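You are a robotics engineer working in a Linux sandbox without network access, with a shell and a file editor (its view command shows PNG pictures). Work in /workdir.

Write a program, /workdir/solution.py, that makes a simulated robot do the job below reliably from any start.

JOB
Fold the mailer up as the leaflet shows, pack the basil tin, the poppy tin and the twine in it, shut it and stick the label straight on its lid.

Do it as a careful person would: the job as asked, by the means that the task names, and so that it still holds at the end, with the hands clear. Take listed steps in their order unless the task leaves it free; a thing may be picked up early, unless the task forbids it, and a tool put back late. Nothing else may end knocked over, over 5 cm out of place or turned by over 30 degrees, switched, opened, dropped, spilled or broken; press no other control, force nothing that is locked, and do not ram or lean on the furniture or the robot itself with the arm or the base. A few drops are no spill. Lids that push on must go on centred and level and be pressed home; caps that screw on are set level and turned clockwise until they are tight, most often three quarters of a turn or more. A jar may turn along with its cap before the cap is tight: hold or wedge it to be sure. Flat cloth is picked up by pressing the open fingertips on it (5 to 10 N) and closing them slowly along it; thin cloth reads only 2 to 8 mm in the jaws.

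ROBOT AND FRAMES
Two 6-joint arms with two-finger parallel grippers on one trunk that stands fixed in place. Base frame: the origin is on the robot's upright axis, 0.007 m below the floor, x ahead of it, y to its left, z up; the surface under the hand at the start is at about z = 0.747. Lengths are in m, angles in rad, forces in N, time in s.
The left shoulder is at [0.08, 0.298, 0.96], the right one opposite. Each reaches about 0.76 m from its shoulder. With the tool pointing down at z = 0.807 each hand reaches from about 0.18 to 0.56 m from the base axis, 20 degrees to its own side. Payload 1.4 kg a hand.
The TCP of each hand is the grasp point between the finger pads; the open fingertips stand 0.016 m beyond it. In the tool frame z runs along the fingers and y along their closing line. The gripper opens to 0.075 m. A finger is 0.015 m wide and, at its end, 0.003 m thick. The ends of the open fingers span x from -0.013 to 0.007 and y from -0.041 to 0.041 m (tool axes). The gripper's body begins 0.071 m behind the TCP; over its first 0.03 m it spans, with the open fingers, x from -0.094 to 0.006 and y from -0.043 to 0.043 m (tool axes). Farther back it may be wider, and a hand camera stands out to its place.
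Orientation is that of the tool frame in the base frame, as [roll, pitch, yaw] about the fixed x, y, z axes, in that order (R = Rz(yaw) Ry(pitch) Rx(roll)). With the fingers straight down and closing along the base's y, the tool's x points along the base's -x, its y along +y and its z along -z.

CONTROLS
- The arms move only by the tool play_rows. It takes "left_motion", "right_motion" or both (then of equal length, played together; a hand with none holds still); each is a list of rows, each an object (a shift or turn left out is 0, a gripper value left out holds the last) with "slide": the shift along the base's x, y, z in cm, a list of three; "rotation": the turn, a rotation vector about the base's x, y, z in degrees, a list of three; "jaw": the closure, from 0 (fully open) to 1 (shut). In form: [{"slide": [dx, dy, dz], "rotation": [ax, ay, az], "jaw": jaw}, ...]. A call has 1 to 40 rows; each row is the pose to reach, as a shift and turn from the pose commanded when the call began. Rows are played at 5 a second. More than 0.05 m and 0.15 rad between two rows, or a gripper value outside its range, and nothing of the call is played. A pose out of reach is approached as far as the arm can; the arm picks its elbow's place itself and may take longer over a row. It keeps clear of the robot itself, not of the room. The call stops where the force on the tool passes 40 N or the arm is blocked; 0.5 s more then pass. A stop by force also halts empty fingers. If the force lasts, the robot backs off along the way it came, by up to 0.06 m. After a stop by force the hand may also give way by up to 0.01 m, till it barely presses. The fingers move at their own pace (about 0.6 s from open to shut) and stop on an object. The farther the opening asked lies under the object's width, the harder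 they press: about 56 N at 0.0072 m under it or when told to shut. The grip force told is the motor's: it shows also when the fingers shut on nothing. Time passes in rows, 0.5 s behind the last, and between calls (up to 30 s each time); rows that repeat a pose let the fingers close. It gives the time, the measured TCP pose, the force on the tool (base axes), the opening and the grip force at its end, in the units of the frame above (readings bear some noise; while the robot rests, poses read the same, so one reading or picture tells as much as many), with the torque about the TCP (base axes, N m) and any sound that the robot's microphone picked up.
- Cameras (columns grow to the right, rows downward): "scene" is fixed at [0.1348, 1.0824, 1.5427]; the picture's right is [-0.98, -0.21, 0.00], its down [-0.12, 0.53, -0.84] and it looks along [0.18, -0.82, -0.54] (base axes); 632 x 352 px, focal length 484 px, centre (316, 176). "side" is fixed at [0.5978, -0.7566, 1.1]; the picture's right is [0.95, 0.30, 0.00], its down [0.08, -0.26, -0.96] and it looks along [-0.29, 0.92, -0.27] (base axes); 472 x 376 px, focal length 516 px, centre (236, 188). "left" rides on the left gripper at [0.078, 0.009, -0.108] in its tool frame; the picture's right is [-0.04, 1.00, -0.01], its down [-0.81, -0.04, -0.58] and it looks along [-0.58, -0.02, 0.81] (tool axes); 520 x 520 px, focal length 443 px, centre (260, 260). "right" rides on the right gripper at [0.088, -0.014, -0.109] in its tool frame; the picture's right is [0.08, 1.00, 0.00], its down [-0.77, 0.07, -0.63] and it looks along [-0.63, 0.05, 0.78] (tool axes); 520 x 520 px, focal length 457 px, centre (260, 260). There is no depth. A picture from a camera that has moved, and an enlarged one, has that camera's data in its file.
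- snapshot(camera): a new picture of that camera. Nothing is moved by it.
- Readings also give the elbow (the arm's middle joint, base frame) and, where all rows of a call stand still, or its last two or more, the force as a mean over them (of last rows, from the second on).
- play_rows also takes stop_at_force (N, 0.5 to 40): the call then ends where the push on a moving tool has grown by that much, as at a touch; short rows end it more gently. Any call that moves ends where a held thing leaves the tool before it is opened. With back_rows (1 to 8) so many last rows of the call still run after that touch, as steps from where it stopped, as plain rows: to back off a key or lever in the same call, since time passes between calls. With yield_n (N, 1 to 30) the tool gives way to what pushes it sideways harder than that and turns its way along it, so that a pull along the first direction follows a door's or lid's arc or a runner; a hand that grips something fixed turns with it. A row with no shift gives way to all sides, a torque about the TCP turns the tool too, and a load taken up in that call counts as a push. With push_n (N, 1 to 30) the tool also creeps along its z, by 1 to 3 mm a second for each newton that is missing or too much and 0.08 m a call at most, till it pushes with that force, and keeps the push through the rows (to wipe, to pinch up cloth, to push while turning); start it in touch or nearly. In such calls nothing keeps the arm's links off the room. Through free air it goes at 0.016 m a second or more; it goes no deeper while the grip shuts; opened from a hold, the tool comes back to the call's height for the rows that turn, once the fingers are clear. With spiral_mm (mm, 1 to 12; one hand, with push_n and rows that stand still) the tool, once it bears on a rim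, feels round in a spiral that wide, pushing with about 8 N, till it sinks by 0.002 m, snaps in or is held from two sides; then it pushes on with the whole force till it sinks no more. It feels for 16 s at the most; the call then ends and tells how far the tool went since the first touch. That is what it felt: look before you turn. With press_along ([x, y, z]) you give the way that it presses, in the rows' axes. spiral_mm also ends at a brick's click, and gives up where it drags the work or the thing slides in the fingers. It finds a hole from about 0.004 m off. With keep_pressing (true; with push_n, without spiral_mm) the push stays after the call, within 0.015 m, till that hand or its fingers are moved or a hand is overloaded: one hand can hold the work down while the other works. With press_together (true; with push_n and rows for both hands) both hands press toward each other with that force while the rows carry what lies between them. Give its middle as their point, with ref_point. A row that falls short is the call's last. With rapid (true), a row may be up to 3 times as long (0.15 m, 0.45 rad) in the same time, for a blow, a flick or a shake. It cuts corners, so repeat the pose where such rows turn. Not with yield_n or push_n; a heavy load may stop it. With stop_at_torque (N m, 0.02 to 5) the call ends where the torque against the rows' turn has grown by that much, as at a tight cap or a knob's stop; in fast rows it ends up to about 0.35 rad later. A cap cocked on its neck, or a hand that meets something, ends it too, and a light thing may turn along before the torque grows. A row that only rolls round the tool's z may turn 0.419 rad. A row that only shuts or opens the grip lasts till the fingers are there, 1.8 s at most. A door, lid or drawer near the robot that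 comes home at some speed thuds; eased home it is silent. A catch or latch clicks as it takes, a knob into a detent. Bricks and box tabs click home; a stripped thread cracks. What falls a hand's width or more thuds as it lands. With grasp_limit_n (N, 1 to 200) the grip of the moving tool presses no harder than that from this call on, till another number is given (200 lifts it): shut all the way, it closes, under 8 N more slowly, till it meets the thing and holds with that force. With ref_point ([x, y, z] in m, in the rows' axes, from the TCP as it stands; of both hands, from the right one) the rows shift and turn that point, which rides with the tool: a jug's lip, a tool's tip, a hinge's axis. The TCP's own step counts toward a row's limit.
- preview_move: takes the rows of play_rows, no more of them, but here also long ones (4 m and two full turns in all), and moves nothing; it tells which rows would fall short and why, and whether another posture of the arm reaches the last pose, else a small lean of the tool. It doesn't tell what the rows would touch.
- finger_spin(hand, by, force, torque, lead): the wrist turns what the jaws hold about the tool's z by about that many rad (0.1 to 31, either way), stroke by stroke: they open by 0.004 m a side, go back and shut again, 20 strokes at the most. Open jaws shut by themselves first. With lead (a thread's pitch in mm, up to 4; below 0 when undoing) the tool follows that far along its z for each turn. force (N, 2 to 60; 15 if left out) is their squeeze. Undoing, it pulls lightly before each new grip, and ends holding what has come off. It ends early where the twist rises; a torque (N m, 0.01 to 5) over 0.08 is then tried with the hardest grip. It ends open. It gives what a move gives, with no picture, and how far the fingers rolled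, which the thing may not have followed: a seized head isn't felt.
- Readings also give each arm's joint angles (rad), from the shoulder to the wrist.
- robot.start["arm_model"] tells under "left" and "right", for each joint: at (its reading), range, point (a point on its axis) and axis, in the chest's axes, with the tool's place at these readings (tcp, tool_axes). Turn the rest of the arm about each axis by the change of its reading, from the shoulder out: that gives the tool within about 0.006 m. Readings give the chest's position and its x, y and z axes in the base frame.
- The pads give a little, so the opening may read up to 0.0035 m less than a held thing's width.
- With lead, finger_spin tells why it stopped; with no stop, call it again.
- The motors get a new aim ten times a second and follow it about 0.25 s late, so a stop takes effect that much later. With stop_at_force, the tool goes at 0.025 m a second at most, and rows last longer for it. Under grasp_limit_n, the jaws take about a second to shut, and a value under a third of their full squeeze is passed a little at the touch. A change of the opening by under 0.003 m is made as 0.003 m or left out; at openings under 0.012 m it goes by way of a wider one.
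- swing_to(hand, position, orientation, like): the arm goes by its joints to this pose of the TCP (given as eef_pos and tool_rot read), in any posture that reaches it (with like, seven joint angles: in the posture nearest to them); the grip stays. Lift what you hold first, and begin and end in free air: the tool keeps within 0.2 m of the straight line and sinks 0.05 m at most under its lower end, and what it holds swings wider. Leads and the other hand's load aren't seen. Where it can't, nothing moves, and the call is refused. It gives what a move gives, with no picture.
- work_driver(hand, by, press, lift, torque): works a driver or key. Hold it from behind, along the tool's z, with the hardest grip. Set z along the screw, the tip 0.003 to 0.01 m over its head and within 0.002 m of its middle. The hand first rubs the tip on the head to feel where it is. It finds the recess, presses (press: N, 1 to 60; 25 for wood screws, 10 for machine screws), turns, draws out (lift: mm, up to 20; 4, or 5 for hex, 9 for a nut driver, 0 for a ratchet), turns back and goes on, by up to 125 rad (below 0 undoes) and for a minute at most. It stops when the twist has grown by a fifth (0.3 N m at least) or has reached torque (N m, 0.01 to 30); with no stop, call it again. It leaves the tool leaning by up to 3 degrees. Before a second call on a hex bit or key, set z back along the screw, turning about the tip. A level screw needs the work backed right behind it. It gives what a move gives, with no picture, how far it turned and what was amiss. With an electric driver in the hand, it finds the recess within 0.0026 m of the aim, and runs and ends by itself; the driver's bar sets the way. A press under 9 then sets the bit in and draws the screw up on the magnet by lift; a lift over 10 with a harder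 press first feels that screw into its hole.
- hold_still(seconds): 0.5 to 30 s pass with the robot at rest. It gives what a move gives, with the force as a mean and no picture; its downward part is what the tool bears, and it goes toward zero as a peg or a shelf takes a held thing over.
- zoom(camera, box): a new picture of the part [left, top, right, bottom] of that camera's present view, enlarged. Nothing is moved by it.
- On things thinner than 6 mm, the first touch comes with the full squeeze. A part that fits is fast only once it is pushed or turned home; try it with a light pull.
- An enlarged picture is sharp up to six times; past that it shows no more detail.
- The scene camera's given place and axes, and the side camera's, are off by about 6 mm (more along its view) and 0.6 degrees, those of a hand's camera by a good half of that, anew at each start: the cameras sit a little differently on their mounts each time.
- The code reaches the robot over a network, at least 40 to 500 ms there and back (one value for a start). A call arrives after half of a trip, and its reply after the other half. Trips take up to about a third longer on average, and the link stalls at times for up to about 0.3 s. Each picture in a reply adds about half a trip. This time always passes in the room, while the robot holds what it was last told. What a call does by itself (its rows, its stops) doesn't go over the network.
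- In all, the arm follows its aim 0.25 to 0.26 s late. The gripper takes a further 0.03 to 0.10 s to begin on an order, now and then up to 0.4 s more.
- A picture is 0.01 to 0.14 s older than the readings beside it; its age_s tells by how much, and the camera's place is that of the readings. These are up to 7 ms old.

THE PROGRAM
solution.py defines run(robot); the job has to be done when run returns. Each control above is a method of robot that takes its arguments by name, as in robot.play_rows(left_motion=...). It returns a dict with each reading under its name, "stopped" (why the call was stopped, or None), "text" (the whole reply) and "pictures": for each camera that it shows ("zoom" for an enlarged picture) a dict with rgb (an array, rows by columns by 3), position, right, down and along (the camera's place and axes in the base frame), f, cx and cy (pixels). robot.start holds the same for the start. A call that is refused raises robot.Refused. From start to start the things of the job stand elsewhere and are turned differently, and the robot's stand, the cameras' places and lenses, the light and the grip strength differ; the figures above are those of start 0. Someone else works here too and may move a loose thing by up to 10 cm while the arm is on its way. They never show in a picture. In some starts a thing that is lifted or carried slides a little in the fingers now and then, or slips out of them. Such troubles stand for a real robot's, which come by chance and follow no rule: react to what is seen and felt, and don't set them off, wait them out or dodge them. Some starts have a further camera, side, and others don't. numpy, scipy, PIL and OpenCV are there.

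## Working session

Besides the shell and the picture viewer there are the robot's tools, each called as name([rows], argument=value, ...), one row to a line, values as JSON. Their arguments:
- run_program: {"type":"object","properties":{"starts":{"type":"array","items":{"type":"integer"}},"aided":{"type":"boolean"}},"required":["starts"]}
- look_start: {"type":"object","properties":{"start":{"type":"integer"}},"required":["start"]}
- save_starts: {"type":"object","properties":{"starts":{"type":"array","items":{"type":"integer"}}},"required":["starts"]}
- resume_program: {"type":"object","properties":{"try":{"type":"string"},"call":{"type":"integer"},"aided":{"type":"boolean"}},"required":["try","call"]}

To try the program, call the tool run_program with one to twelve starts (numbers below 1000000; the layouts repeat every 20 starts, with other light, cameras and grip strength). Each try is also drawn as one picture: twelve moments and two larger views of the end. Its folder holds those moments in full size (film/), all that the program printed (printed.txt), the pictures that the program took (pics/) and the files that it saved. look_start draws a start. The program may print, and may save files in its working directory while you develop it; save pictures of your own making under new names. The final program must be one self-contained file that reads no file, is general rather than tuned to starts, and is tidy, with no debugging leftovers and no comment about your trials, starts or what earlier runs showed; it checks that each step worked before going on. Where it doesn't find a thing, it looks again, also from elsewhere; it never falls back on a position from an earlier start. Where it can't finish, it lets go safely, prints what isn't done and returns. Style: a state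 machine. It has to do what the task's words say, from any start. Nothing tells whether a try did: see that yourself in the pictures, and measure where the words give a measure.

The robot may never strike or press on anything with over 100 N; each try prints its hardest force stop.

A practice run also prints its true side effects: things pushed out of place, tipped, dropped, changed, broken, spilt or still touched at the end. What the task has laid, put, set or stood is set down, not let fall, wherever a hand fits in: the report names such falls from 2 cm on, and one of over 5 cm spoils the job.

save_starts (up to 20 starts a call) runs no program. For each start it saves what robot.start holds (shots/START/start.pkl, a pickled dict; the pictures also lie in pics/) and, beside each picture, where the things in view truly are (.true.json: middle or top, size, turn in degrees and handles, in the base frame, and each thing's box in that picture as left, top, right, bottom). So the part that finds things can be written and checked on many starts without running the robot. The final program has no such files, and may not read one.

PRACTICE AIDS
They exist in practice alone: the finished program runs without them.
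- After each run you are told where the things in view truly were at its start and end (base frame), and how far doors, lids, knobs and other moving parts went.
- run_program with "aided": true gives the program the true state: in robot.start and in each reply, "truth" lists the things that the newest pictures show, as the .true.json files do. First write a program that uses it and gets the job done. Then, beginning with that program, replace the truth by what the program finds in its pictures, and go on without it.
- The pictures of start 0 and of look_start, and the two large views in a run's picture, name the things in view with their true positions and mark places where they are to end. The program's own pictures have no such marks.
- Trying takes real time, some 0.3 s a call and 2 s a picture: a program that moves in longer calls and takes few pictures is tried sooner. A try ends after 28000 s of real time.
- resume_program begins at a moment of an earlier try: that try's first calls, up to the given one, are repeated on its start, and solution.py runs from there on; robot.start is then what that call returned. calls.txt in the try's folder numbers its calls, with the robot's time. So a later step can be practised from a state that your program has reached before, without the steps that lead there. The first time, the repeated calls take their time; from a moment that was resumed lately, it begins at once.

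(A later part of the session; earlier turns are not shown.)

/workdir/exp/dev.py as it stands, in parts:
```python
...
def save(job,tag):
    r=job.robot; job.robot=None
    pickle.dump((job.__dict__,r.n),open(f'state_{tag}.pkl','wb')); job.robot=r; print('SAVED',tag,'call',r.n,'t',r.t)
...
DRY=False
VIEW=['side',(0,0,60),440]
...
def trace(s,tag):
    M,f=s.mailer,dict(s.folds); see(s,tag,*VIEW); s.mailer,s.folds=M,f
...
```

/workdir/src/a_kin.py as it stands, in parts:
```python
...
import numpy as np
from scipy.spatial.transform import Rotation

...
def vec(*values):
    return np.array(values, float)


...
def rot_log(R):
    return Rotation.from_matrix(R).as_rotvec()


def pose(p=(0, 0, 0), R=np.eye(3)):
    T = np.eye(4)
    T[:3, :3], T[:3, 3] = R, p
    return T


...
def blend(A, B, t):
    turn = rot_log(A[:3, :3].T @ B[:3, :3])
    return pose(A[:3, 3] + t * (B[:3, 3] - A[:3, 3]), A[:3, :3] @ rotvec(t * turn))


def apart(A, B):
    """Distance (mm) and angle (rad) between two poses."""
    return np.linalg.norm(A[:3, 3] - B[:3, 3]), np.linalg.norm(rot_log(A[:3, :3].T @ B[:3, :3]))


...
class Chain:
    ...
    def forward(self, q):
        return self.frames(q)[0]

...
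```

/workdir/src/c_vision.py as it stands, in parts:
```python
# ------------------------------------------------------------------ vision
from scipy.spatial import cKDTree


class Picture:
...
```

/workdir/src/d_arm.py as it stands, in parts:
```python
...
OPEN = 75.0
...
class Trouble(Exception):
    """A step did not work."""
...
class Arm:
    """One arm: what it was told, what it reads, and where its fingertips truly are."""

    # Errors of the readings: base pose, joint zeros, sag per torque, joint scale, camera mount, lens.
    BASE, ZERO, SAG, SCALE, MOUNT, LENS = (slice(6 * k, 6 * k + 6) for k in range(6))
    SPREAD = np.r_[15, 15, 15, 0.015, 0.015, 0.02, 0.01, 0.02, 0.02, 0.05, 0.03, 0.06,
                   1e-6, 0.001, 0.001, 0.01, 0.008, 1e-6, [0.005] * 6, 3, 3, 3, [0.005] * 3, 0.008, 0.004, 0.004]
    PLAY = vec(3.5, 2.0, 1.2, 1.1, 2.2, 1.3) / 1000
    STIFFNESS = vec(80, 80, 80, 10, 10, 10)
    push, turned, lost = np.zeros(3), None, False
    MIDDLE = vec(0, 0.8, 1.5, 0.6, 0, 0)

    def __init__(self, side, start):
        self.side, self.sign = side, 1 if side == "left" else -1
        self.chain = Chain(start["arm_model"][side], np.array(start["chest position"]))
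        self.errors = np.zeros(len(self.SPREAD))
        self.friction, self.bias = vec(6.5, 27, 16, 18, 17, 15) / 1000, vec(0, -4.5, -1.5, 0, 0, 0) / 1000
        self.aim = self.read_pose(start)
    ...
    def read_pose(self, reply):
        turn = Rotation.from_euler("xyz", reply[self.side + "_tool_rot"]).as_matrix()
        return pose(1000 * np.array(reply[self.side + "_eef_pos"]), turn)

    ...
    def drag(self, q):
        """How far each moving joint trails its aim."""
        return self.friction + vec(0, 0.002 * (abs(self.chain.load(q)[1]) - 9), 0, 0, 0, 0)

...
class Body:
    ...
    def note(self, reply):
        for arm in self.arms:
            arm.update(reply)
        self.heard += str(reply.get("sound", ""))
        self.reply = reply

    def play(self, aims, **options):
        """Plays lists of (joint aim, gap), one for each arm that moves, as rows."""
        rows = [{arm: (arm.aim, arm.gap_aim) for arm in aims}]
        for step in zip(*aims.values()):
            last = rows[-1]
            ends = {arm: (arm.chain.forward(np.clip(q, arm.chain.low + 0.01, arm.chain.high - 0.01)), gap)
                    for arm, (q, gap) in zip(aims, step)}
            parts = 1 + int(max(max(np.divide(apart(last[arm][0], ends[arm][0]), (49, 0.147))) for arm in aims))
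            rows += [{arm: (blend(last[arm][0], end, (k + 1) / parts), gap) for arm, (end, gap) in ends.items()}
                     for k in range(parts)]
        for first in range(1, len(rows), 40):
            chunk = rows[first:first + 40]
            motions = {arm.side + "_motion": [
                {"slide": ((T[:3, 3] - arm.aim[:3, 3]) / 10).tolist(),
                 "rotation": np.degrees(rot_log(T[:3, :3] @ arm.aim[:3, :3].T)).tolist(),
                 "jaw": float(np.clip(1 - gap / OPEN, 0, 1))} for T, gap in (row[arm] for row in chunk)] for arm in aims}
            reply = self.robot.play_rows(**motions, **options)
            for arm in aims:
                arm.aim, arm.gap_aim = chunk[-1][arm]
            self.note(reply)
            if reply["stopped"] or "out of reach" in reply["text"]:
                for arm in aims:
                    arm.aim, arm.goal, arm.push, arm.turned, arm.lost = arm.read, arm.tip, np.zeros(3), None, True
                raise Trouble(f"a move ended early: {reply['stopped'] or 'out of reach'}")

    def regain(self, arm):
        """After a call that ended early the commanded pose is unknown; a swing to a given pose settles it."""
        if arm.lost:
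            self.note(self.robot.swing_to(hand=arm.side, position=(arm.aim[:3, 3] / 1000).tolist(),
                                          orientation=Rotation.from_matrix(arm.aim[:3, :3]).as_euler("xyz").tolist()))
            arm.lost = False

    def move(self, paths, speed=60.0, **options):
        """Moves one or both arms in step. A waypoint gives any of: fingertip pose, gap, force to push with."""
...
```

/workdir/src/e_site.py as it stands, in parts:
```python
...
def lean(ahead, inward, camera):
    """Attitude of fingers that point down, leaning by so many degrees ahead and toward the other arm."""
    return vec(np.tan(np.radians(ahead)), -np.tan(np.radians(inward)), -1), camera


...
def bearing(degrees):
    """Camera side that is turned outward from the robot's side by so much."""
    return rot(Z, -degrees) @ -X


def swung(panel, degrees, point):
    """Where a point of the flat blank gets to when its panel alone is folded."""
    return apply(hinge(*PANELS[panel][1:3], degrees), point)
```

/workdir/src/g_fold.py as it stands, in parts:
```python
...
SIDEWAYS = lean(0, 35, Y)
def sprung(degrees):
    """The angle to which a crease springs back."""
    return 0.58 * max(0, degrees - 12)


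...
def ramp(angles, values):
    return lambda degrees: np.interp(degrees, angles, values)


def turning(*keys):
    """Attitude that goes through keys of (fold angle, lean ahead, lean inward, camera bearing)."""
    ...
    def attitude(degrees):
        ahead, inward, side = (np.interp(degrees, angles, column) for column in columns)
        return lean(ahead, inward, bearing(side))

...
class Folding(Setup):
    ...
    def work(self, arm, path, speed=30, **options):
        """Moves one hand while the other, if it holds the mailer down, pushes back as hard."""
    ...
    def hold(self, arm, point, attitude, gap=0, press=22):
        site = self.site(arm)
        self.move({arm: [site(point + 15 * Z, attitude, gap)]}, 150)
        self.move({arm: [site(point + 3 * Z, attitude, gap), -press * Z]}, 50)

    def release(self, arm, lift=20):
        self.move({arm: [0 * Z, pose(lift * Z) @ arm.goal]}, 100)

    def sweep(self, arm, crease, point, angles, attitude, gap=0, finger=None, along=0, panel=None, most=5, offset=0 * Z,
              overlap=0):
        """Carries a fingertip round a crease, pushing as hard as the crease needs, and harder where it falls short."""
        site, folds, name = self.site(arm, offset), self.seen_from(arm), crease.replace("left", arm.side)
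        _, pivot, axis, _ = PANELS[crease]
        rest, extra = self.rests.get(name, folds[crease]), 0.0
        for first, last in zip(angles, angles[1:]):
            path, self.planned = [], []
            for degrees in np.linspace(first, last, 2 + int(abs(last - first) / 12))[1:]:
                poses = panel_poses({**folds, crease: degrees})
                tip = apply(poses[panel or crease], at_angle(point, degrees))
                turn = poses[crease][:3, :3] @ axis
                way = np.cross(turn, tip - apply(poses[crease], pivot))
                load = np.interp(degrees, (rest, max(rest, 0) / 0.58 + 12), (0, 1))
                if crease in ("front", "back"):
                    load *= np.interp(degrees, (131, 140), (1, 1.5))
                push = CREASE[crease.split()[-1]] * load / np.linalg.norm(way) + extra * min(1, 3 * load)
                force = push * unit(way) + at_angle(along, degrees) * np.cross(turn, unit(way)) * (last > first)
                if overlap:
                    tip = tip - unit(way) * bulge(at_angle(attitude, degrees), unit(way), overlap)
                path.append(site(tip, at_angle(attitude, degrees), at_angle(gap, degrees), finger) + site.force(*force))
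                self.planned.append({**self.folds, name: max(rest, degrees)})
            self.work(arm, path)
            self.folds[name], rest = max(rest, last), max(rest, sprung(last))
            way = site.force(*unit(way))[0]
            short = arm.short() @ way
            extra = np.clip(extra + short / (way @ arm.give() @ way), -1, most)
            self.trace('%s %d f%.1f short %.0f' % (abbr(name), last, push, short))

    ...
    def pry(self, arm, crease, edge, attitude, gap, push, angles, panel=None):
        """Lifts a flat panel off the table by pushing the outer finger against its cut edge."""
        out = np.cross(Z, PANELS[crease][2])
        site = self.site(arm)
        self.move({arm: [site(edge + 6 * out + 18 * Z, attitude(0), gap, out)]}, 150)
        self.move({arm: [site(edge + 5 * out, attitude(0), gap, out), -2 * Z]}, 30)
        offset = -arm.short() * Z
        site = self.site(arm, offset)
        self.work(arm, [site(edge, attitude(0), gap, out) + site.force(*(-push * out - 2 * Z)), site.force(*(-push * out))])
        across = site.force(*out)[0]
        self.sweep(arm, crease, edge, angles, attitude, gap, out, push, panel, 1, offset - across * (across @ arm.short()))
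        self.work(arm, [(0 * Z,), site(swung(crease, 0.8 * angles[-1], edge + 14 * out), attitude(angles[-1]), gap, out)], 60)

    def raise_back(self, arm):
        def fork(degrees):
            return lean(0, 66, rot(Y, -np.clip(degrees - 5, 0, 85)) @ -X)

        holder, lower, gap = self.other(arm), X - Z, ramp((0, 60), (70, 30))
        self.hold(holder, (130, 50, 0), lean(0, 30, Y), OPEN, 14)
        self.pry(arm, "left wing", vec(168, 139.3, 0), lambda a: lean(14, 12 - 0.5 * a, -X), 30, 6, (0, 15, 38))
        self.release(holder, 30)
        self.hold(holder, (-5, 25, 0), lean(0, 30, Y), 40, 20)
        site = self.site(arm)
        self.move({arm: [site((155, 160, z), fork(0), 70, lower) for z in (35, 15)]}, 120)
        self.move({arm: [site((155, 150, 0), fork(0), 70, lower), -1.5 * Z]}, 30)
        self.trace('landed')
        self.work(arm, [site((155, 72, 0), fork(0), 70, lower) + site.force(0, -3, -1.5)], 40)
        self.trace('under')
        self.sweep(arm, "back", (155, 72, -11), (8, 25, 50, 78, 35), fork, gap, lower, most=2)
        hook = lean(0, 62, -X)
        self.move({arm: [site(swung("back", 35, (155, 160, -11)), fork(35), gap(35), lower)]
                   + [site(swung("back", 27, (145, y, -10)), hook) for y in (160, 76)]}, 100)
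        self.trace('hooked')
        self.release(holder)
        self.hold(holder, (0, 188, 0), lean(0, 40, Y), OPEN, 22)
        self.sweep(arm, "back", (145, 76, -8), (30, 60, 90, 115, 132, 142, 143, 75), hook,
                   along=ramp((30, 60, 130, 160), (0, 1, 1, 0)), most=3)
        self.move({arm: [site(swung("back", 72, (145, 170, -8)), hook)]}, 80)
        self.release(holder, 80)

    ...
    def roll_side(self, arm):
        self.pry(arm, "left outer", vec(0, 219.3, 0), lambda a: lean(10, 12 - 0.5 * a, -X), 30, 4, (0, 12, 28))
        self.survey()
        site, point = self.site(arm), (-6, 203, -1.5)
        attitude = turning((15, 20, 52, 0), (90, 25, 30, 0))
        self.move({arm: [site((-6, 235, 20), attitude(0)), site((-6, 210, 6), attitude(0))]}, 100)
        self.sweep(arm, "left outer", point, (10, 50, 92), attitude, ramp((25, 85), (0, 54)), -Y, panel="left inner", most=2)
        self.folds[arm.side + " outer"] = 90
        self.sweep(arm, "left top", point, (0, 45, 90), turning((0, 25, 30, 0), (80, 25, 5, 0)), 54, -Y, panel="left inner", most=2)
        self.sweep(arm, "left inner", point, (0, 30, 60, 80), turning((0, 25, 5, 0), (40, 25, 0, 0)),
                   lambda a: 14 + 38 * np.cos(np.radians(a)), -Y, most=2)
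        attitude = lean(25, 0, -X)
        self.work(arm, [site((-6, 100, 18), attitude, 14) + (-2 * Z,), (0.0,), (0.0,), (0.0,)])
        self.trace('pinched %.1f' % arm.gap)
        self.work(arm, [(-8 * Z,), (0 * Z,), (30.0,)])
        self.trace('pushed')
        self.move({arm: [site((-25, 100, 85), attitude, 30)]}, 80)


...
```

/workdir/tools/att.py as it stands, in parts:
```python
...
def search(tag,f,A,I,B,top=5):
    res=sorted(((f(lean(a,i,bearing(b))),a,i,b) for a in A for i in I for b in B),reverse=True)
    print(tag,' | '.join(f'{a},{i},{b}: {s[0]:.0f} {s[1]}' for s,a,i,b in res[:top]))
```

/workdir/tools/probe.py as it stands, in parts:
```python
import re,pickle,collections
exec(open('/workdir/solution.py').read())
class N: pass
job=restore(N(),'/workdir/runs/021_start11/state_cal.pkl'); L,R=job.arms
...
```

View /workdir/v/a.png

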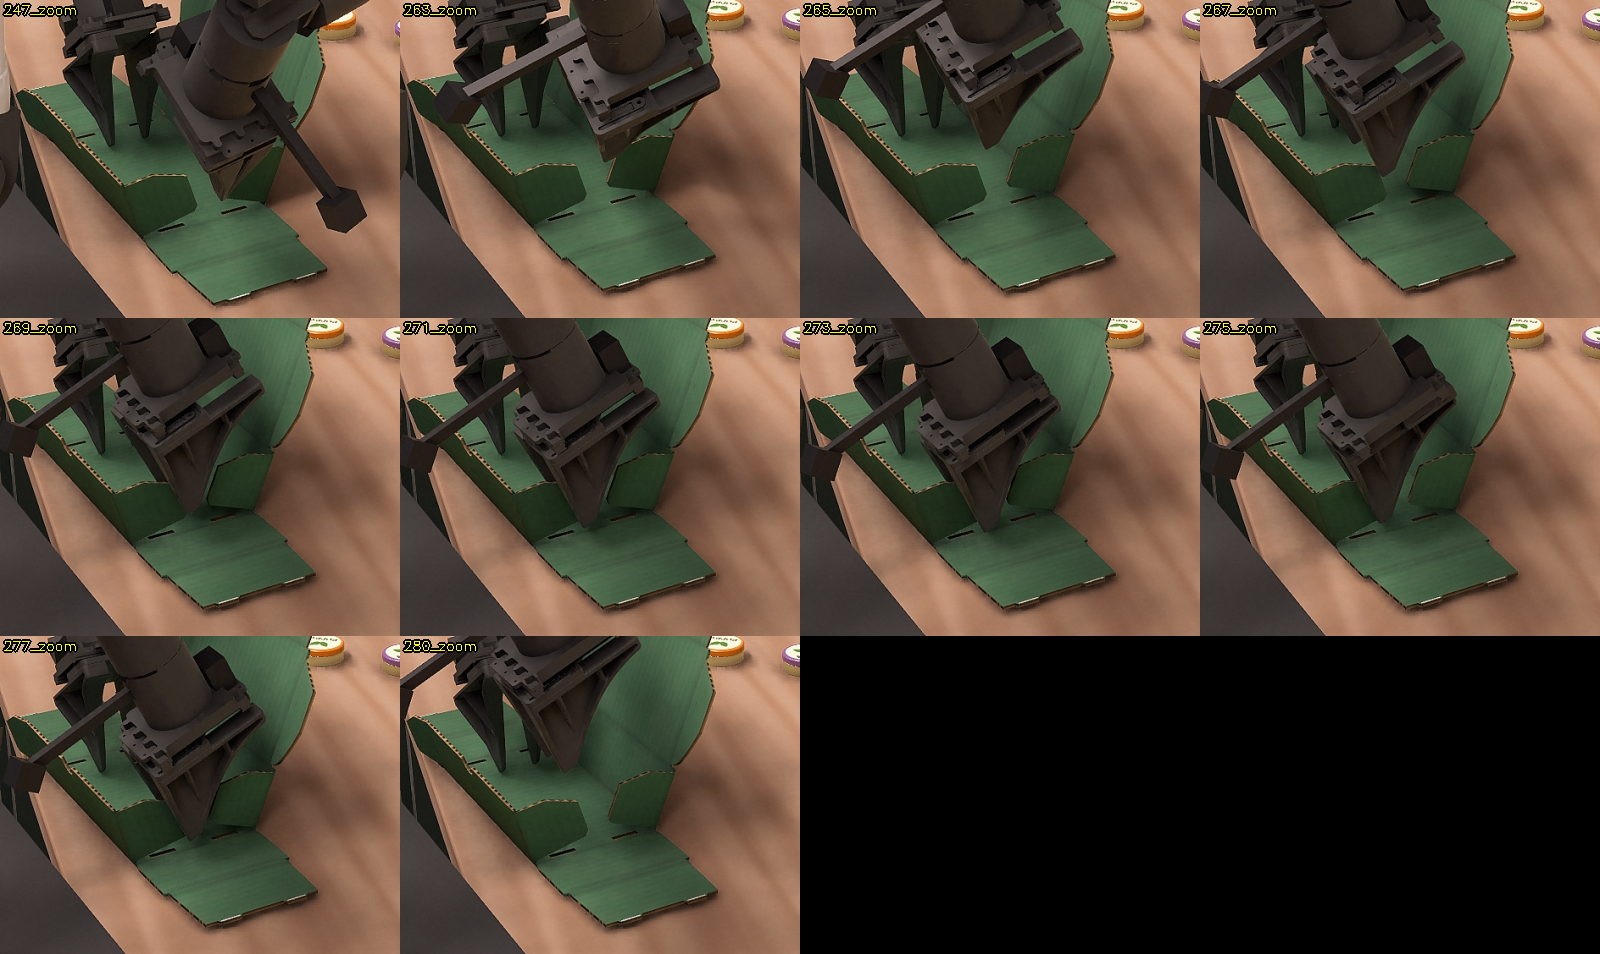

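```bash
cd /workdir && python3 - <<'P'
s=open('src/g_fold.py').read()
s=s.replace('''        self.work(arm, [(0 * Z,), site(swung(crease, 0.8 * angles[-1], edge + 14 * out), attitude(angles[-1]), gap, out)], 60)
''','')
s=s.replace('''30, 6, (0, 15, 38))
''','''30, 6, (0, 15, 38))
        self.work(arm, [(0 * Z,), self.site(arm)((168, 146, 30), lean(14, 0, -X), 30, Y)], 60)
''')
i=s.index('        self.pry(arm, "left outer"'); j=s.index('        self.folds[arm.side + " outer"] = 90')
s=s[:i]+'''        point, attitude = (-6, 203, -1.5), turning((0, 6, 12, 0), (10, 8, 18, 0), (25, 15, 40, 0), (90, 25, 30, 0))
        self.pry(arm, "left outer", vec(-3, 219.3, 0), attitude, 0, 3.5, (0, 10))
        self.sweep(arm, "left outer", lambda a: (-4, np.interp(a, (15, 40), (219.3, 205)), -1), (10, 25, 40, 65, 92), attitude,
                   ramp((35, 85), (0, 54)), -Y, ramp((20, 50, 80), (3, 2, 0)), "left inner", 2)
        site = self.site(arm)
'''+s[j:]
s=s.replace('rest, extra = self.rests.get(name, folds[crease]), 0.0','rest, extra = self.rests.get(name, min(folds[crease], sprung(folds[crease]) if arm.push.any() else 180)), 0.0')
open('src/g_fold.py','w').write(s)
P
cat > exp/e5.py <<'P'
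STATE='/workdir/runs/043_start11/state_ears.pkl'
def steps(job):
    L,R=job.arms; VIEW[1:]=(0,-110,50),260
    job.roll_side(R); job.survey(); save(job,'side'); print(job.heard)
P
./dry e5
```

```text
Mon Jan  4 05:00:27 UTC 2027
   6 rl sweep/work  r:RI=1(f14)
   7 rl sweep/work  r:RI=-4(f15)
   8 rl sweep/work  r:RI=-2(f15)
   9 rl sweep/work  r:RI=5(f14)
   11 rl sweep/work  r:RFE=4(f14) r:RO=5(f14)
   12 rl sweep/work  r:RFE=4(f26) r:RO=4(f38) r:RT=6(f22)
   13 rl sweep/work  r:RFE=3(f30) r:RO=4(f43) r:RT=6(f25) r:RI=2(f15)
   14 rl roll_side/work  r:RFE=-6(f31) r:RO=-5(f41) r:RT=-5(f40) r:RI=-6(f32)
   15 rl roll_side/work slab=9 r:RFE=-6(f31) r:RO=-5(f41) r:RT=-5(f40) r:RI=-6(f32)
   16 r roll_side slab=12 

calls 16 time 32
```

resume_program(try="043_start11", call=204, aided=true)

```text
start 11: the program ran to its end; ended at 430 s after 21 calls; force stops 0; side effects: post mailer is still touched; post mailer right side is still touched; post mailer right inner is still touched; picture: runs/044_start11/film.png
truly, at the start (base frame, m): mailer middle [0.361, -0.058, 0.743], turned -74.0 degrees; basil tin middle [0.692, 0.145, 0.751], turned -6.0 degrees; mailer inside top [0.365, -0.057, 0.744], turned -74.0 degrees; poppy tin middle [0.63, 0.215, 0.751], turned 133.0 degrees; twine middle [0.678, 0.315, 0.751], turned 63.0 degrees; label middle [0.569, -0.436, 0.816], turned -69.0 degrees; mailer right outer wall middle [0.398, -0.184, 0.743], turned to -0.0 degrees (shut 90.0, open 0.0); mailer right front ear middle [0.319, -0.2, 0.743], turned to -0.0 degrees (shut 90.0, open 0.0); mailer right wall top middle [0.406, -0.214, 0.743], turned to 0.0 degrees (shut 90.0, open 0.0); mailer right inner wall middle [0.415, -0.243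, 0.743], turned to 0.0 degrees (shut 90.0, open 0.0); mailer front wall middle [0.283, -0.081, 0.743], turned to -0.0 degrees (shut 90.0, open 0.0); mailer right back ear middle [0.472, -0.154, 0.743], turned to 0.0 degrees (shut 90.0, open 0.0); mailer back wall middle [0.439, -0.035, 0.743], turned to -0.0 degrees (shut 90.0, open 0.0); mailer right lid wing middle [0.548, -0.12, 0.743], turned to 0.0 degrees (shut 90.0, open 0.0); mailer lid middle [0.516, -0.013, 0.743], turned to -0.0 degrees (shut 90.0, open 0.0); mailer left front ear middle [0.249, 0.037, 0.743], turned to -0.0 degrees (shut 90.0, open 0.0)
truly, at the end (base frame, m): mailer middle [0.337, 0.012, 0.743], turned -90.0 degrees; basil tin middle [0.692, 0.145, 0.751], turned -6.0 degrees; mailer inside top [0.341, 0.012, 0.744], turned -90.0 degrees; poppy tin middle [0.63, 0.215, 0.751], turned 133.0 degrees; twine middle [0.678, 0.315, 0.751], turned 63.0 degrees; label middle [0.569, -0.436, 0.816], turned -69.0 degrees; mailer right inner wall middle [0.337, -0.068, 0.784], turned to 103.6 degrees (shut 90.0, open 0.0); mailer right wall top middle [0.337, -0.088, 0.801], turned to 31.0 degrees (shut 90.0, open 0.0); mailer right outer wall middle [0.337, -0.091, 0.771], turned to 90.9 degrees (shut 90.0, open 0.0); mailer right front ear middle [0.299, -0.086, 0.774], turned to 93.0 degrees (shut 90.0, open 0.0); mailer right back ear middle [0.379, -0.086, 0.776], turned to 93.5 degrees (shut 90.0, open 0.0); mailer left outer wall middle [0.336, 0.143, 0.743], turned to 0.0 degrees (shut 90.0, open 0.0); mailer left back ear middle [0.401, 0.136, 0.767], turned to -1.3 degrees (shut 90.0, open 0.0); mailer left front ear middle [0.272, 0.136, 0.767], turned to -7.8 degrees (shut 90.0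, open 0.0); mailer front wall middle [0.275, 0.012, 0.769], turned to 74.7 degrees (shut 90.0, open 0.0); mailer back wall middle [0.401, 0.012, 0.768], turned to 67.0 degrees (shut 90.0, open 0.0)
truly, parts that move: mailer right outer wall turns from 90 (shut) to 0 (open) degrees: -0 at the start, -0 to 93.7 on the way, 90.9 at the end; mailer right front ear turns from 90 (shut) to 0 (open) degrees: -0 at the start, -7.8 to 151.5 on the way, 93 at the end; mailer right wall top turns from 90 (shut) to 0 (open) degrees: 0 at the start, 0 to 60.1 on the way, 31 at the end; mailer right inner wall turns from 90 (shut) to 0 (open) degrees: 0 at the start, 0 to 103.6 on the way, 103.6 at the end; mailer front wall turns from 90 (shut) to 0 (open) degrees: -0 at the start, -0 to 88 on the way, 74.7 at the end; mailer right back ear turns from 90 (shut) to 0 (open) degrees: 0 at the start, -1.3 to 153.3 on the way, 93.5 at the end; mailer back wall turns from 90 (shut) to 0 (open) degrees: -0 at the start, -0 to 76 on the way, 67 at the end; mailer right lid wing turns from 90 (shut) to 0 (open) degrees: 0 at the start, 0 to 16.4 on the way, 16.4 at the end
RO 10 f0.8 short 1 [209] d [0. 0. 0.] 0.0  RI=4 RT=5 RO=6 | l[-2 60  5]F[-1  4 22] r[  -6 -219   21]F[ 2 -2 -2]
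RO 25 f1.0 short 6 [211] d [ 0. -0. -0.] 0.0  RI=15 RT=22 | l[-3 61  4]F[ 1  5 24] r[  -6 -210   44]F[-1 -4  4]
RO 40 f2.7 short -8 [213] d [0. 0. 0.] 0.0  RI=12 RT=41 RO=23 | l[-2 61  4]F[ 1  4 24] r[  -5 -177   70]F[ 2 -3 -1]
RO 65 f0.8 short 0 [215] d [ 0. -0. -0.] 0.0  RI=10 RT=39 RO=46 | l[-3 62  4]F[ 1  3 22] r[  -6 -160   84]F[ 3 -2  0]
RO 92 f0.9 short -2 [217] d [ 0. -0. -0.] 0.0  RI=7 RT=33 RO=78 | l[-3 62  4]F[ 0  2 22] r[  -5 -121   92]F[-2 -2 -1]
RT 45 f2.3 short -2 [219] d [ 0. -0. -0.] -0.0  RI=11 RT=42 RO=92 RFE=97 RBE=98 | l[-2 62  4]F[ 0  3 22] r[ -5 -90  86]F[-2 -3  1]
RT 90 f1.3 short 3 [221] d [ 0. -0. -0.] 0.0  RI=36 RT=60 RO=90 RBE=100 | l[-3 62  4]F[ 1  4 23] r[ -5 -81  58]F[0 0 4]
RI 30 f2.8 short 5 [223] d [ 0. -0. -0.] 0.0  RI=77 RT=43 RO=94 RFE=103 RBE=103 | l[-4 62  3]F[ 1  1 22] r[ -4 -84  42]F[-2 -3  5]
  [224] ['stopped in row 3 (right hand): the held thing left the tool; the commanded pose is now the measured one']
TROUBLE a move ended early: stopped in row 3 (right hand): the held thing left the tool; the commanded pose is now the measured one
survey [225] d [ 0. -0. -0.] 0.0  RI=104 RT=31 RO=91 RFE=93 RBE=94 | l[ 1 60  7]F[-1  3  8] r[ -3 -89  40]F[-2 -1  6]
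```

```bash
cd /workdir && ./last 4 360 '2,$p'
```

```text
(no output)
```

View /workdir/v/a.png

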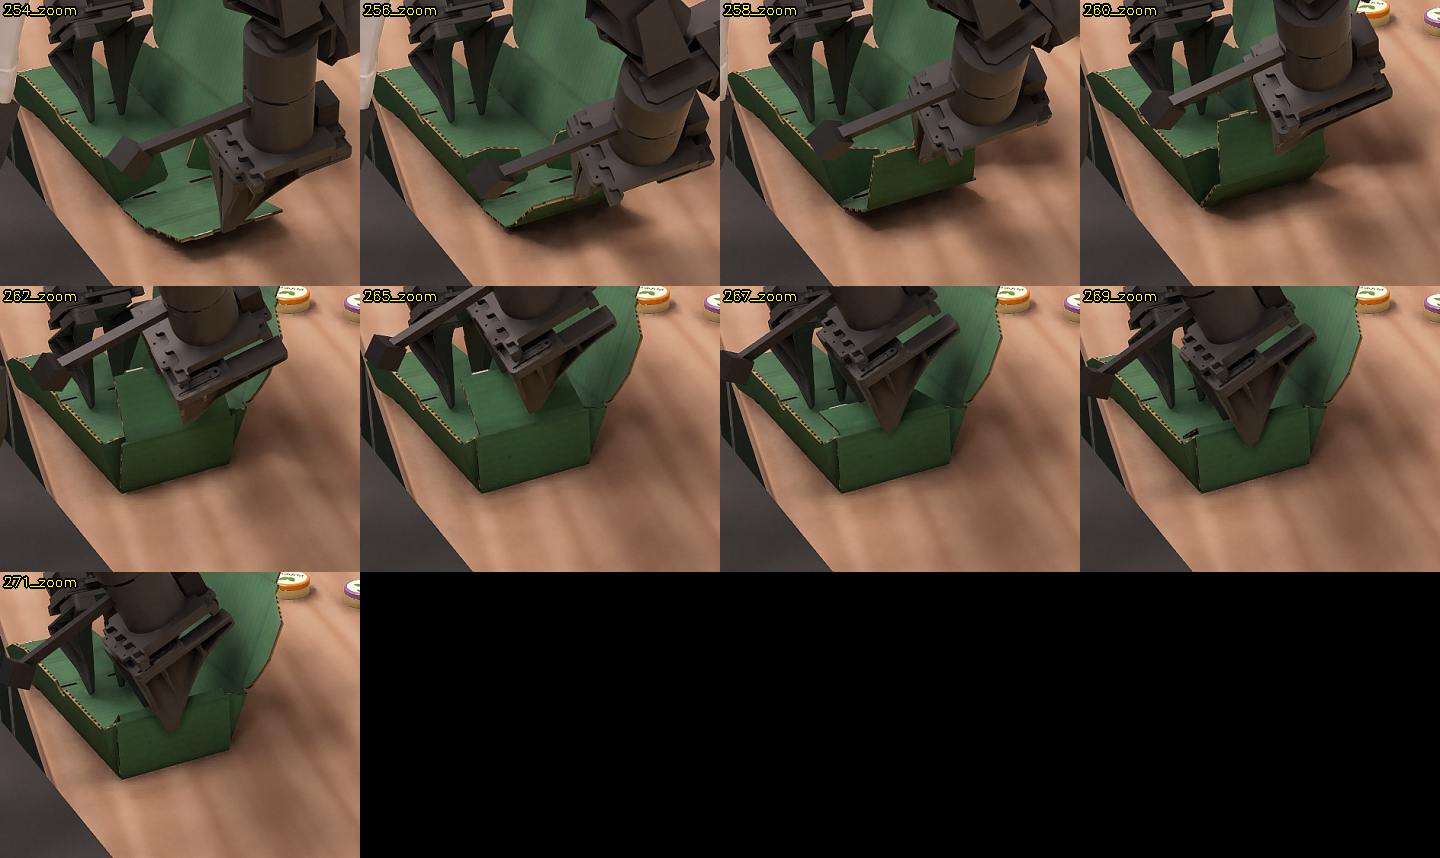

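```bash
cd /workdir && python3 - <<'P'
s=open('src/d_arm.py').read()
i=s.index('    def play('); j=s.index('    def regain')
s=s[:i]+'''    def play(self, aims, **options):
        """Plays lists of (joint aim, gap), one for each arm that moves, as rows."""
        steps = [{arm: (arm.chain.forward(np.clip(q, arm.chain.low + 0.01, arm.chain.high - 0.01)), gap)
                  for arm, (q, gap) in zip(aims, step)} for step in zip(*aims.values())]
        while steps:
            rows = [{arm: (arm.aim, arm.gap_aim) for arm in aims}]
            for ends in steps:
                last = rows[-1]
                parts = 1 + int(max(max(np.divide(apart(last[arm][0], ends[arm][0]), (49, 0.147))) for arm in aims))
                rows += [{arm: (blend(last[arm][0], end, (k + 1) / parts), gap) for arm, (end, gap) in ends.items()}
                         for k in range(parts)]
            chunk, steps = rows[1:41], rows[41:]
            motions = {arm.side + "_motion": [
                {"slide": ((T[:3, 3] - arm.aim[:3, 3]) / 10).tolist(),
                 "rotation": np.degrees(rot_log(T[:3, :3] @ arm.aim[:3, :3].T)).tolist(),
                 "jaw": float(np.clip(1 - gap / OPEN, 0, 1))} for T, gap in (row[arm] for row in chunk)] for arm in aims}
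            reply = self.robot.play_rows(**motions, **options)
            ended = reply["stopped"] or "out of reach" in reply["text"]
            for arm in aims:
                arm.aim, arm.gap_aim = (arm.read_pose(reply), chunk[-1][arm][1]) if ended else chunk[-1][arm]
            self.note(reply)
            slipped = re.search(r"row (\\d+).*left the tool", reply["text"])
            if slipped and not any(arm.carrying for arm in aims):
                steps = rows[int(slipped[1]) + 1:] or (rows[-1:] if len(chunk) > 1 else [])
            elif ended:
                for arm in aims:
                    arm.goal, arm.push, arm.turned, arm.lost = arm.tip, np.zeros(3), None, True
                raise Trouble(f"a move ended early: {reply['stopped'] or 'out of reach'}")

'''+s[j:]
s=s.replace("push, turned, lost = np.zeros(3), None, False","push, turned, lost, carrying = np.zeros(3), None, False, False")
open('src/d_arm.py','w').write(s)
s=open('src/a_kin.py').read(); open('src/a_kin.py','w').write('import re\n\n'+s.replace('from scipy.spatial.transform','from scipy.spatial import cKDTree\nfrom scipy.spatial.transform'))
s=open('src/c_vision.py').read(); open('src/c_vision.py','w').write(s.replace('from scipy.spatial import cKDTree\n\n',''))
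P
cat > exp/e6.py <<'P'
STATE='/workdir/runs/043_start11/state_ears.pkl'
def steps(job):
    L,R=job.arms; VIEW[:]='scene',(0,-20,40),300; s=job.site(R); mv=lambda *p,v=40,**k: job.move({R:list(p)},v,**k)
    A=lean(22,0,-X); T=lambda t: job.trace(t+' gap %.1f grip %.1f'%(R.gap,0 if DRY else job.reply['right_grip_force']))
    mv(s((-20,101,85),A,25),s((-20,101,75),A,25),v=120)
    for x0,x1,z in((24,10,26),(-16,-8,20),(0,0,14)):
        mv(s((x0,101,z),A,20),v=80); mv(0.,0.,0.,0.,grasp_limit_n=5); T('shut')
        mv(s((x1,100,1),A,0)+(-4*Z,),-12*Z); T('down')
        mv(0*Z,20.); T('open')
    B=lean(0,0,Y)
    mv(s((-20,101,75),A,25),s((-10,101,75),B,75),s((0,101,62),B,75),v=120,grasp_limit_n=200)
    mv(s((0,101,54),B,75),-5*Z); T('on'); mv(s((0,101,50),B,56),-14*Z,v=15); T('closed'); mv(0*Z,s((0,101,75),B,56)); T('off')
    mv(s((0,200,80),lean(5,10,bearing(40))),v=120)
    save(job,'touched'); VIEW[:]='side',(0,-110,50),260
    job.roll_side(R); job.survey(); save(job,'side'); print(job.heard)
P
./dry e6 | head -12
```

```text
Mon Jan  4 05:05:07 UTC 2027
   2 r   r:RW=0(f57) r:RBE=1(f15)
   3 r   r:RBE=-2(f20) r:RW=3(f56)
   4 r   r:RFE=-3(f52) r:RBE=-7(f40) r:RW=3(f56)
   5 r   r:RFE=-3(f52) r:RBE=-7(f40) r:RW=3(f55)
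   6 r   r:RFE=5(f43) r:RBE=0(f16)
   7 r   r:RFE=-5(f26)
   8 r  slab=6 r:RFE=-6(f46) r:RBE=-2(f35)
   9 r  slab=9 r:RFE=-6(f46) r:RBE=-2(f35)
   10 r   r:RFE=5(f41) r:RBE=1(f28)
   11 r   r:RFE=-5(f37) r:RBE=-1(f27)
   12 r  slab=14 r:RFE=-6(f49) r:RBE=-5(f38)
```

resume_program(try="043_start11", call=204, aided=true)

```text
start 11: the program ran to its end; ended at 420 s after 13 calls; force stops 0; side effects: post mailer is still touched; post mailer right front ear is still touched; post mailer right side is still touched; picture: runs/045_start11/film.png
truly, at the start (base frame, m): mailer middle [0.361, -0.058, 0.743], turned -74.0 degrees; basil tin middle [0.692, 0.145, 0.751], turned -6.0 degrees; mailer inside top [0.365, -0.057, 0.744], turned -74.0 degrees; poppy tin middle [0.63, 0.215, 0.751], turned 133.0 degrees; twine middle [0.678, 0.315, 0.751], turned 63.0 degrees; label middle [0.569, -0.436, 0.816], turned -69.0 degrees; mailer right outer wall middle [0.398, -0.184, 0.743], turned to -0.0 degrees (shut 90.0, open 0.0); mailer right front ear middle [0.319, -0.2, 0.743], turned to -0.0 degrees (shut 90.0, open 0.0); mailer right wall top middle [0.406, -0.214, 0.743], turned to 0.0 degrees (shut 90.0, open 0.0); mailer right inner wall middle [0.415, -0.243, 0.743], turned to 0.0 degrees (shut 90.0, open 0.0); mailer front wall middle [0.283, -0.081, 0.743], turned to -0.0 degrees (shut 90.0, open 0.0); mailer right back ear middle [0.472, -0.154, 0.743], turned to 0.0 degrees (shut 90.0, open 0.0); mailer back wall middle [0.439, -0.035, 0.743], turned to -0.0 degrees (shut 90.0, open 0.0); mailer right lid wing middle [0.548, -0.12, 0.743], turned to 0.0 degrees (shut 90.0, open 0.0); mailer lid middle [0.516, -0.013, 0.743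], turned to -0.0 degrees (shut 90.0, open 0.0); mailer left front ear middle [0.249, 0.037, 0.743], turned to -0.0 degrees (shut 90.0, open 0.0)
truly, at the end (base frame, m): mailer middle [0.337, 0.012, 0.743], turned -90.0 degrees; basil tin middle [0.692, 0.145, 0.751], turned -6.0 degrees; mailer inside top [0.341, 0.012, 0.744], turned -90.0 degrees; poppy tin middle [0.63, 0.215, 0.751], turned 133.0 degrees; twine middle [0.678, 0.315, 0.751], turned 63.0 degrees; label middle [0.569, -0.436, 0.816], turned -69.0 degrees; mailer right front ear middle [0.308, -0.088, 0.768], turned to 89.9 degrees (shut 90.0, open 0.0); mailer right outer wall middle [0.337, -0.119, 0.743], turned to 0.0 degrees (shut 90.0, open 0.0); mailer right back ear middle [0.375, -0.089, 0.774], turned to 86.0 degrees (shut 90.0, open 0.0); mailer left outer wall middle [0.336, 0.143, 0.743], turned to 0.0 degrees (shut 90.0, open 0.0); mailer right wall top middle [0.337, -0.149, 0.743], turned to 0.8 degrees (shut 90.0, open 0.0); mailer left front ear middle [0.28, 0.136, 0.769], turned to -7.8 degrees (shut 90.0, open 0.0); mailer left back ear middle [0.398, 0.136, 0.768], turned to -1.3 degrees (shut 90.0, open 0.0); mailer front wall middle [0.284, 0.012, 0.77], turned to 92.5 degrees (shut 90.0, open 0.0); mailer back wall middle [0.398, 0.013, 0.77], turned to 74.4 degrees (shut 90.0, open 0.0); mailer right inner wall middle [0.337, -0.18, 0.744], turned to 0.8 degrees (shut 90.0, open 0.0)
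truly, parts that move: mailer right outer wall turns from 90 (shut) to 0 (open) degrees: -0 at the start, -0 to -0 on the way, 0 at the end; mailer right front ear turns from 90 (shut) to 0 (open) degrees: -0 at the start, -0 to 89.9 on the way, 89.9 at the end; mailer right wall top turns from 90 (shut) to 0 (open) degrees: 0 at the start, 0 to 0.8 on the way, 0.8 at the end; mailer right inner wall turns from 90 (shut) to 0 (open) degrees: 0 at the start, 0 to 0.8 on the way, 0.8 at the end; mailer front wall turns from 90 (shut) to 0 (open) degrees: -0 at the start, -0 to 92.5 on the way, 92.5 at the end; mailer right back ear turns from 90 (shut) to 0 (open) degrees: 0 at the start, 0 to 91 on the way, 86 at the end; mailer back wall turns from 90 (shut) to 0 (open) degrees: -0 at the start, -0 to 79.8 on the way, 74.4 at the end; mailer right lid wing turns from 90 (shut) to 0 (open) degrees: 0 at the start, 0 to 16.4 on the way, 16.4 at the end
shut gap 2.8 grip 8.8 [208] d [ 0.  0. -0.] -0.0  RBE=91 | l[-4 63  3]F[-1  1 20] r[  25 -102   27]F[-4 -2  3]
down gap 3.1 grip 5.6 [210] d [0. 0. 0.] -0.0  B=80 | l[-4 63  3]F[ 0  1 21] r[  17 -103    6]F[ 0 -1 16]
open gap 19.8 grip 0.0 [212] d [0. 0. 0.] -0.0  RBE=86 B=74 | l[-4 63  3]F[ 0  2 24] r[  18 -101    7]F[ 0  0 -2]
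shut gap 2.8 grip 8.9 [215] d [ 0. -0.  0.] -0.0  RFE=89 F=74 | l[-4 63  3]F[ 0  1 24] r[ -13 -103   21]F[2 0 1]
  [216] ["right hand out of reach, approached as far as the arm can: row 8 (row 8: the arm would meet the robot's body; short by 0.008 m and 0.017 rad)"]
TROUBLE a move ended early: out of reach
survey [217] d [ 0. -0.  0.] 0.0  F=92 | l[-4 63  3]F[ 0  0 20] r[  -9 -104    5]F[-1  0 16]
```

```bash
cd /workdir && for x in 355 365 375 385; do echo == $x; ./dry e3 $x 0 0 2>&1 | grep -oE "^ +[0-9]+ [a-z]+ [a-z_/]+ .*joint=[^ ]+|Trouble.*" | head -6; done; echo == shifted;  ./dry e3 378 -40 0 2>&1 | grep -oE "^ +[0-9]+ [a-z]+ [a-z_/]+ .*joint=[^ ]+|Trouble.*" | head -6; python3 tools/layouts.py 2>&1 | head -24
```

```text
== 355
== 365
== 375
== 385
== shifted
   13 r raise_back joint=-0.02#2
   14 r raise_back joint=0.02#2
0 [306.  13. 749.] ['basil tin', 'poppy tin', 'twine', 'label']
1 [393.  17. 745.] ['basil tin', 'poppy tin', 'twine', 'label']
2 [374. -75. 751.] ['basil tin', 'poppy tin', 'twine', 'label', 'label feeder']
3 [ 465. -160.  736.] ['basil tin', 'poppy tin', 'twine', 'label']
4 [316.  78. 742.] ['basil tin', 'poppy tin', 'twine', 'label']
5 [347. -17. 740.] ['basil tin', 'poppy tin', 'twine', 'label']
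6 [388. 162. 747.] ['basil tin', 'poppy tin', 'twine', 'label']
7 [ 330. -185.  741.] ['basil tin', 'poppy tin', 'twine', 'label']
8 [330.  18. 738.] ['basil tin', 'poppy tin', 'twine', 'label']
9 [257. 149. 744.] ['basil tin', 'poppy tin', 'twine', 'label']
10 [388.  16. 733.] ['basil tin', 'poppy tin', 'twine', 'label']
11 [361. -58. 743.] ['basil tin', 'poppy tin', 'twine', 'label']
12 [280. -38. 741.] ['basil tin', 'poppy tin', 'twine', 'label']
13 [ 290. -156.  741.] ['basil tin', 'poppy tin', 'twine', 'label']
14 [384.  48. 733.] ['basil tin', 'poppy tin', 'twine', 'label']
15 [300.  15. 736.] ['basil tin', 'poppy tin', 'twine', 'label']
16 [346. 180. 742.] ['basil tin', 'poppy tin', 'twine', 'label']
17 [401. -10. 748.] ['basil tin', 'poppy tin', 'twine', 'label']
18 [336.  -6. 745.] ['basil tin', 'poppy tin', 'twine', 'label']
19 [303. -35. 744.] ['basil tin', 'poppy tin', 'twine', 'label']
```

```bash
cd /workdir && for a in "375 0 0" "378 -40 0" "385 20 0"; do ./dry e3 $a 2>&1 | cut -c1-70 | tail -14 | head -14; done
```

```text
   15 rl raise_back/work  r:RW=-6(f36) r:L=2(f15)
   16 rl sweep/work  r:L=-4(f22) r:RW=-5(f27)
   17 rl sweep/work  r:L=-0(f23) r:RW=0(f23)
   18 rl sweep/work  r:L=2(f22) r:RW=-6(f69)
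   19 rl sweep/work  r:L=1(f22) r:RW=-5(f70)
   20 r raise_back  r:RW=-3(body)
   24 rl sweep/work  r:L=-4(f21) r:RW=-8(f60)
   25 rl sweep/work  r:L=-4(f21) r:RW=-4(f21)
   26 rl sweep/work  r:L=0(f17) r:RW=1(f16)
   27 rl sweep/work  r:L=3(f16) r:RW=4(f15)
   28 rl sweep/work  r:L=6(f15)
   30 rl sweep/work  r:L=-2(f22) r:RW=-1(f22)
   31 r raise_back  r:RW=4(f15)
calls 32 time 74
   16 rl sweep/work  r:L=-4(f22) r:RW=-5(f27)
   17 rl sweep/work  r:L=-0(f23) r:RW=0(f23)
   18 rl sweep/work  r:L=2(f22) r:RW=-6(f69)
   19 rl sweep/work  r:L=1(f22) r:RW=-5(f70)
   20 r raise_back  r:RW=-3(body)
   24 rl sweep/work  r:L=-4(f21) r:RW=-8(f60)
   25 rl sweep/work  r:L=-4(f21) r:RW=-4(f21)
   26 rl sweep/work  r:L=0(f17) r:RW=1(f16)
   27 rl sweep/work  r:L=3(f16) r:RW=4(f15)
   28 rl sweep/work  r:L=6(f15)
   30 rl sweep/work  r:L=-2(f22) r:RW=-1(f22)
   31 r raise_back  r:RW=4(f15)
   32 l raise_back/release table=7 
calls 32 time 74
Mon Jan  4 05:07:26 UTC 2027
Traceback (most recent call last):
  File "<stdin>", line 6, in <module>
  File "<string>", line 1120, in steps
  File "<string>", line 906, in raise_back
  File "<string>", line 898, in pry
  File "<string>", line 854, in sweep
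  File "<string>", line 822, in work
  File "<string>", line 1081, in move
  File "<string>", line 612, in move
Trouble: the right arm can't reach [553. -94. 772.] None
```

```bash
cd /workdir && python3 - <<'P'
s=open('src/d_arm.py').read()
s=s.replace('''ended = reply["stopped"] or "out of reach" in reply["text"]''','''ended = reply["stopped"] or re.search(rf"out of reach[^(]*\\b{len(chunk)}\\b", reply["text"])''')
open('src/d_arm.py','w').write(s)
s=open('exp/e6.py').read()
s=s.replace("    A=lean(22","""    job.release(L,70); job.drag(pose((378,0,job.mailer[2,3]))); job.move({L:[job.site(L)((0,100,80),SIDEWAYS,30)]},150); job.hold(L,(0,60,0),SIDEWAYS,30,16); s=job.site(R); save(job,'moved')
    A=lean(22""")
s=s.replace("((24,10,26),(-16,-8,20),(0,0,14))","((20,8,28),(-12,-6,20),(0,0,14))")
open('exp/e6.py','w').write(s)
P
./dry e6 | head -8
```

```text
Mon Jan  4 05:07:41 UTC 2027
   10 r   r:RW=5(f56) r:RBE=1(f15)
   11 r   r:RBE=-1(f18)
   12 r   r:RFE=-5(f52) r:RBE=-6(f40) r:RW=6(f56)
   13 r   r:RFE=-5(f52) r:RBE=-6(f40) r:RW=6(f55)
   14 r   r:RFE=5(f43) r:RBE=0(f16)
   15 r   r:RFE=-5(f27)
   16 r   r:RFE=-6(f46) r:RBE=-4(f36)
```

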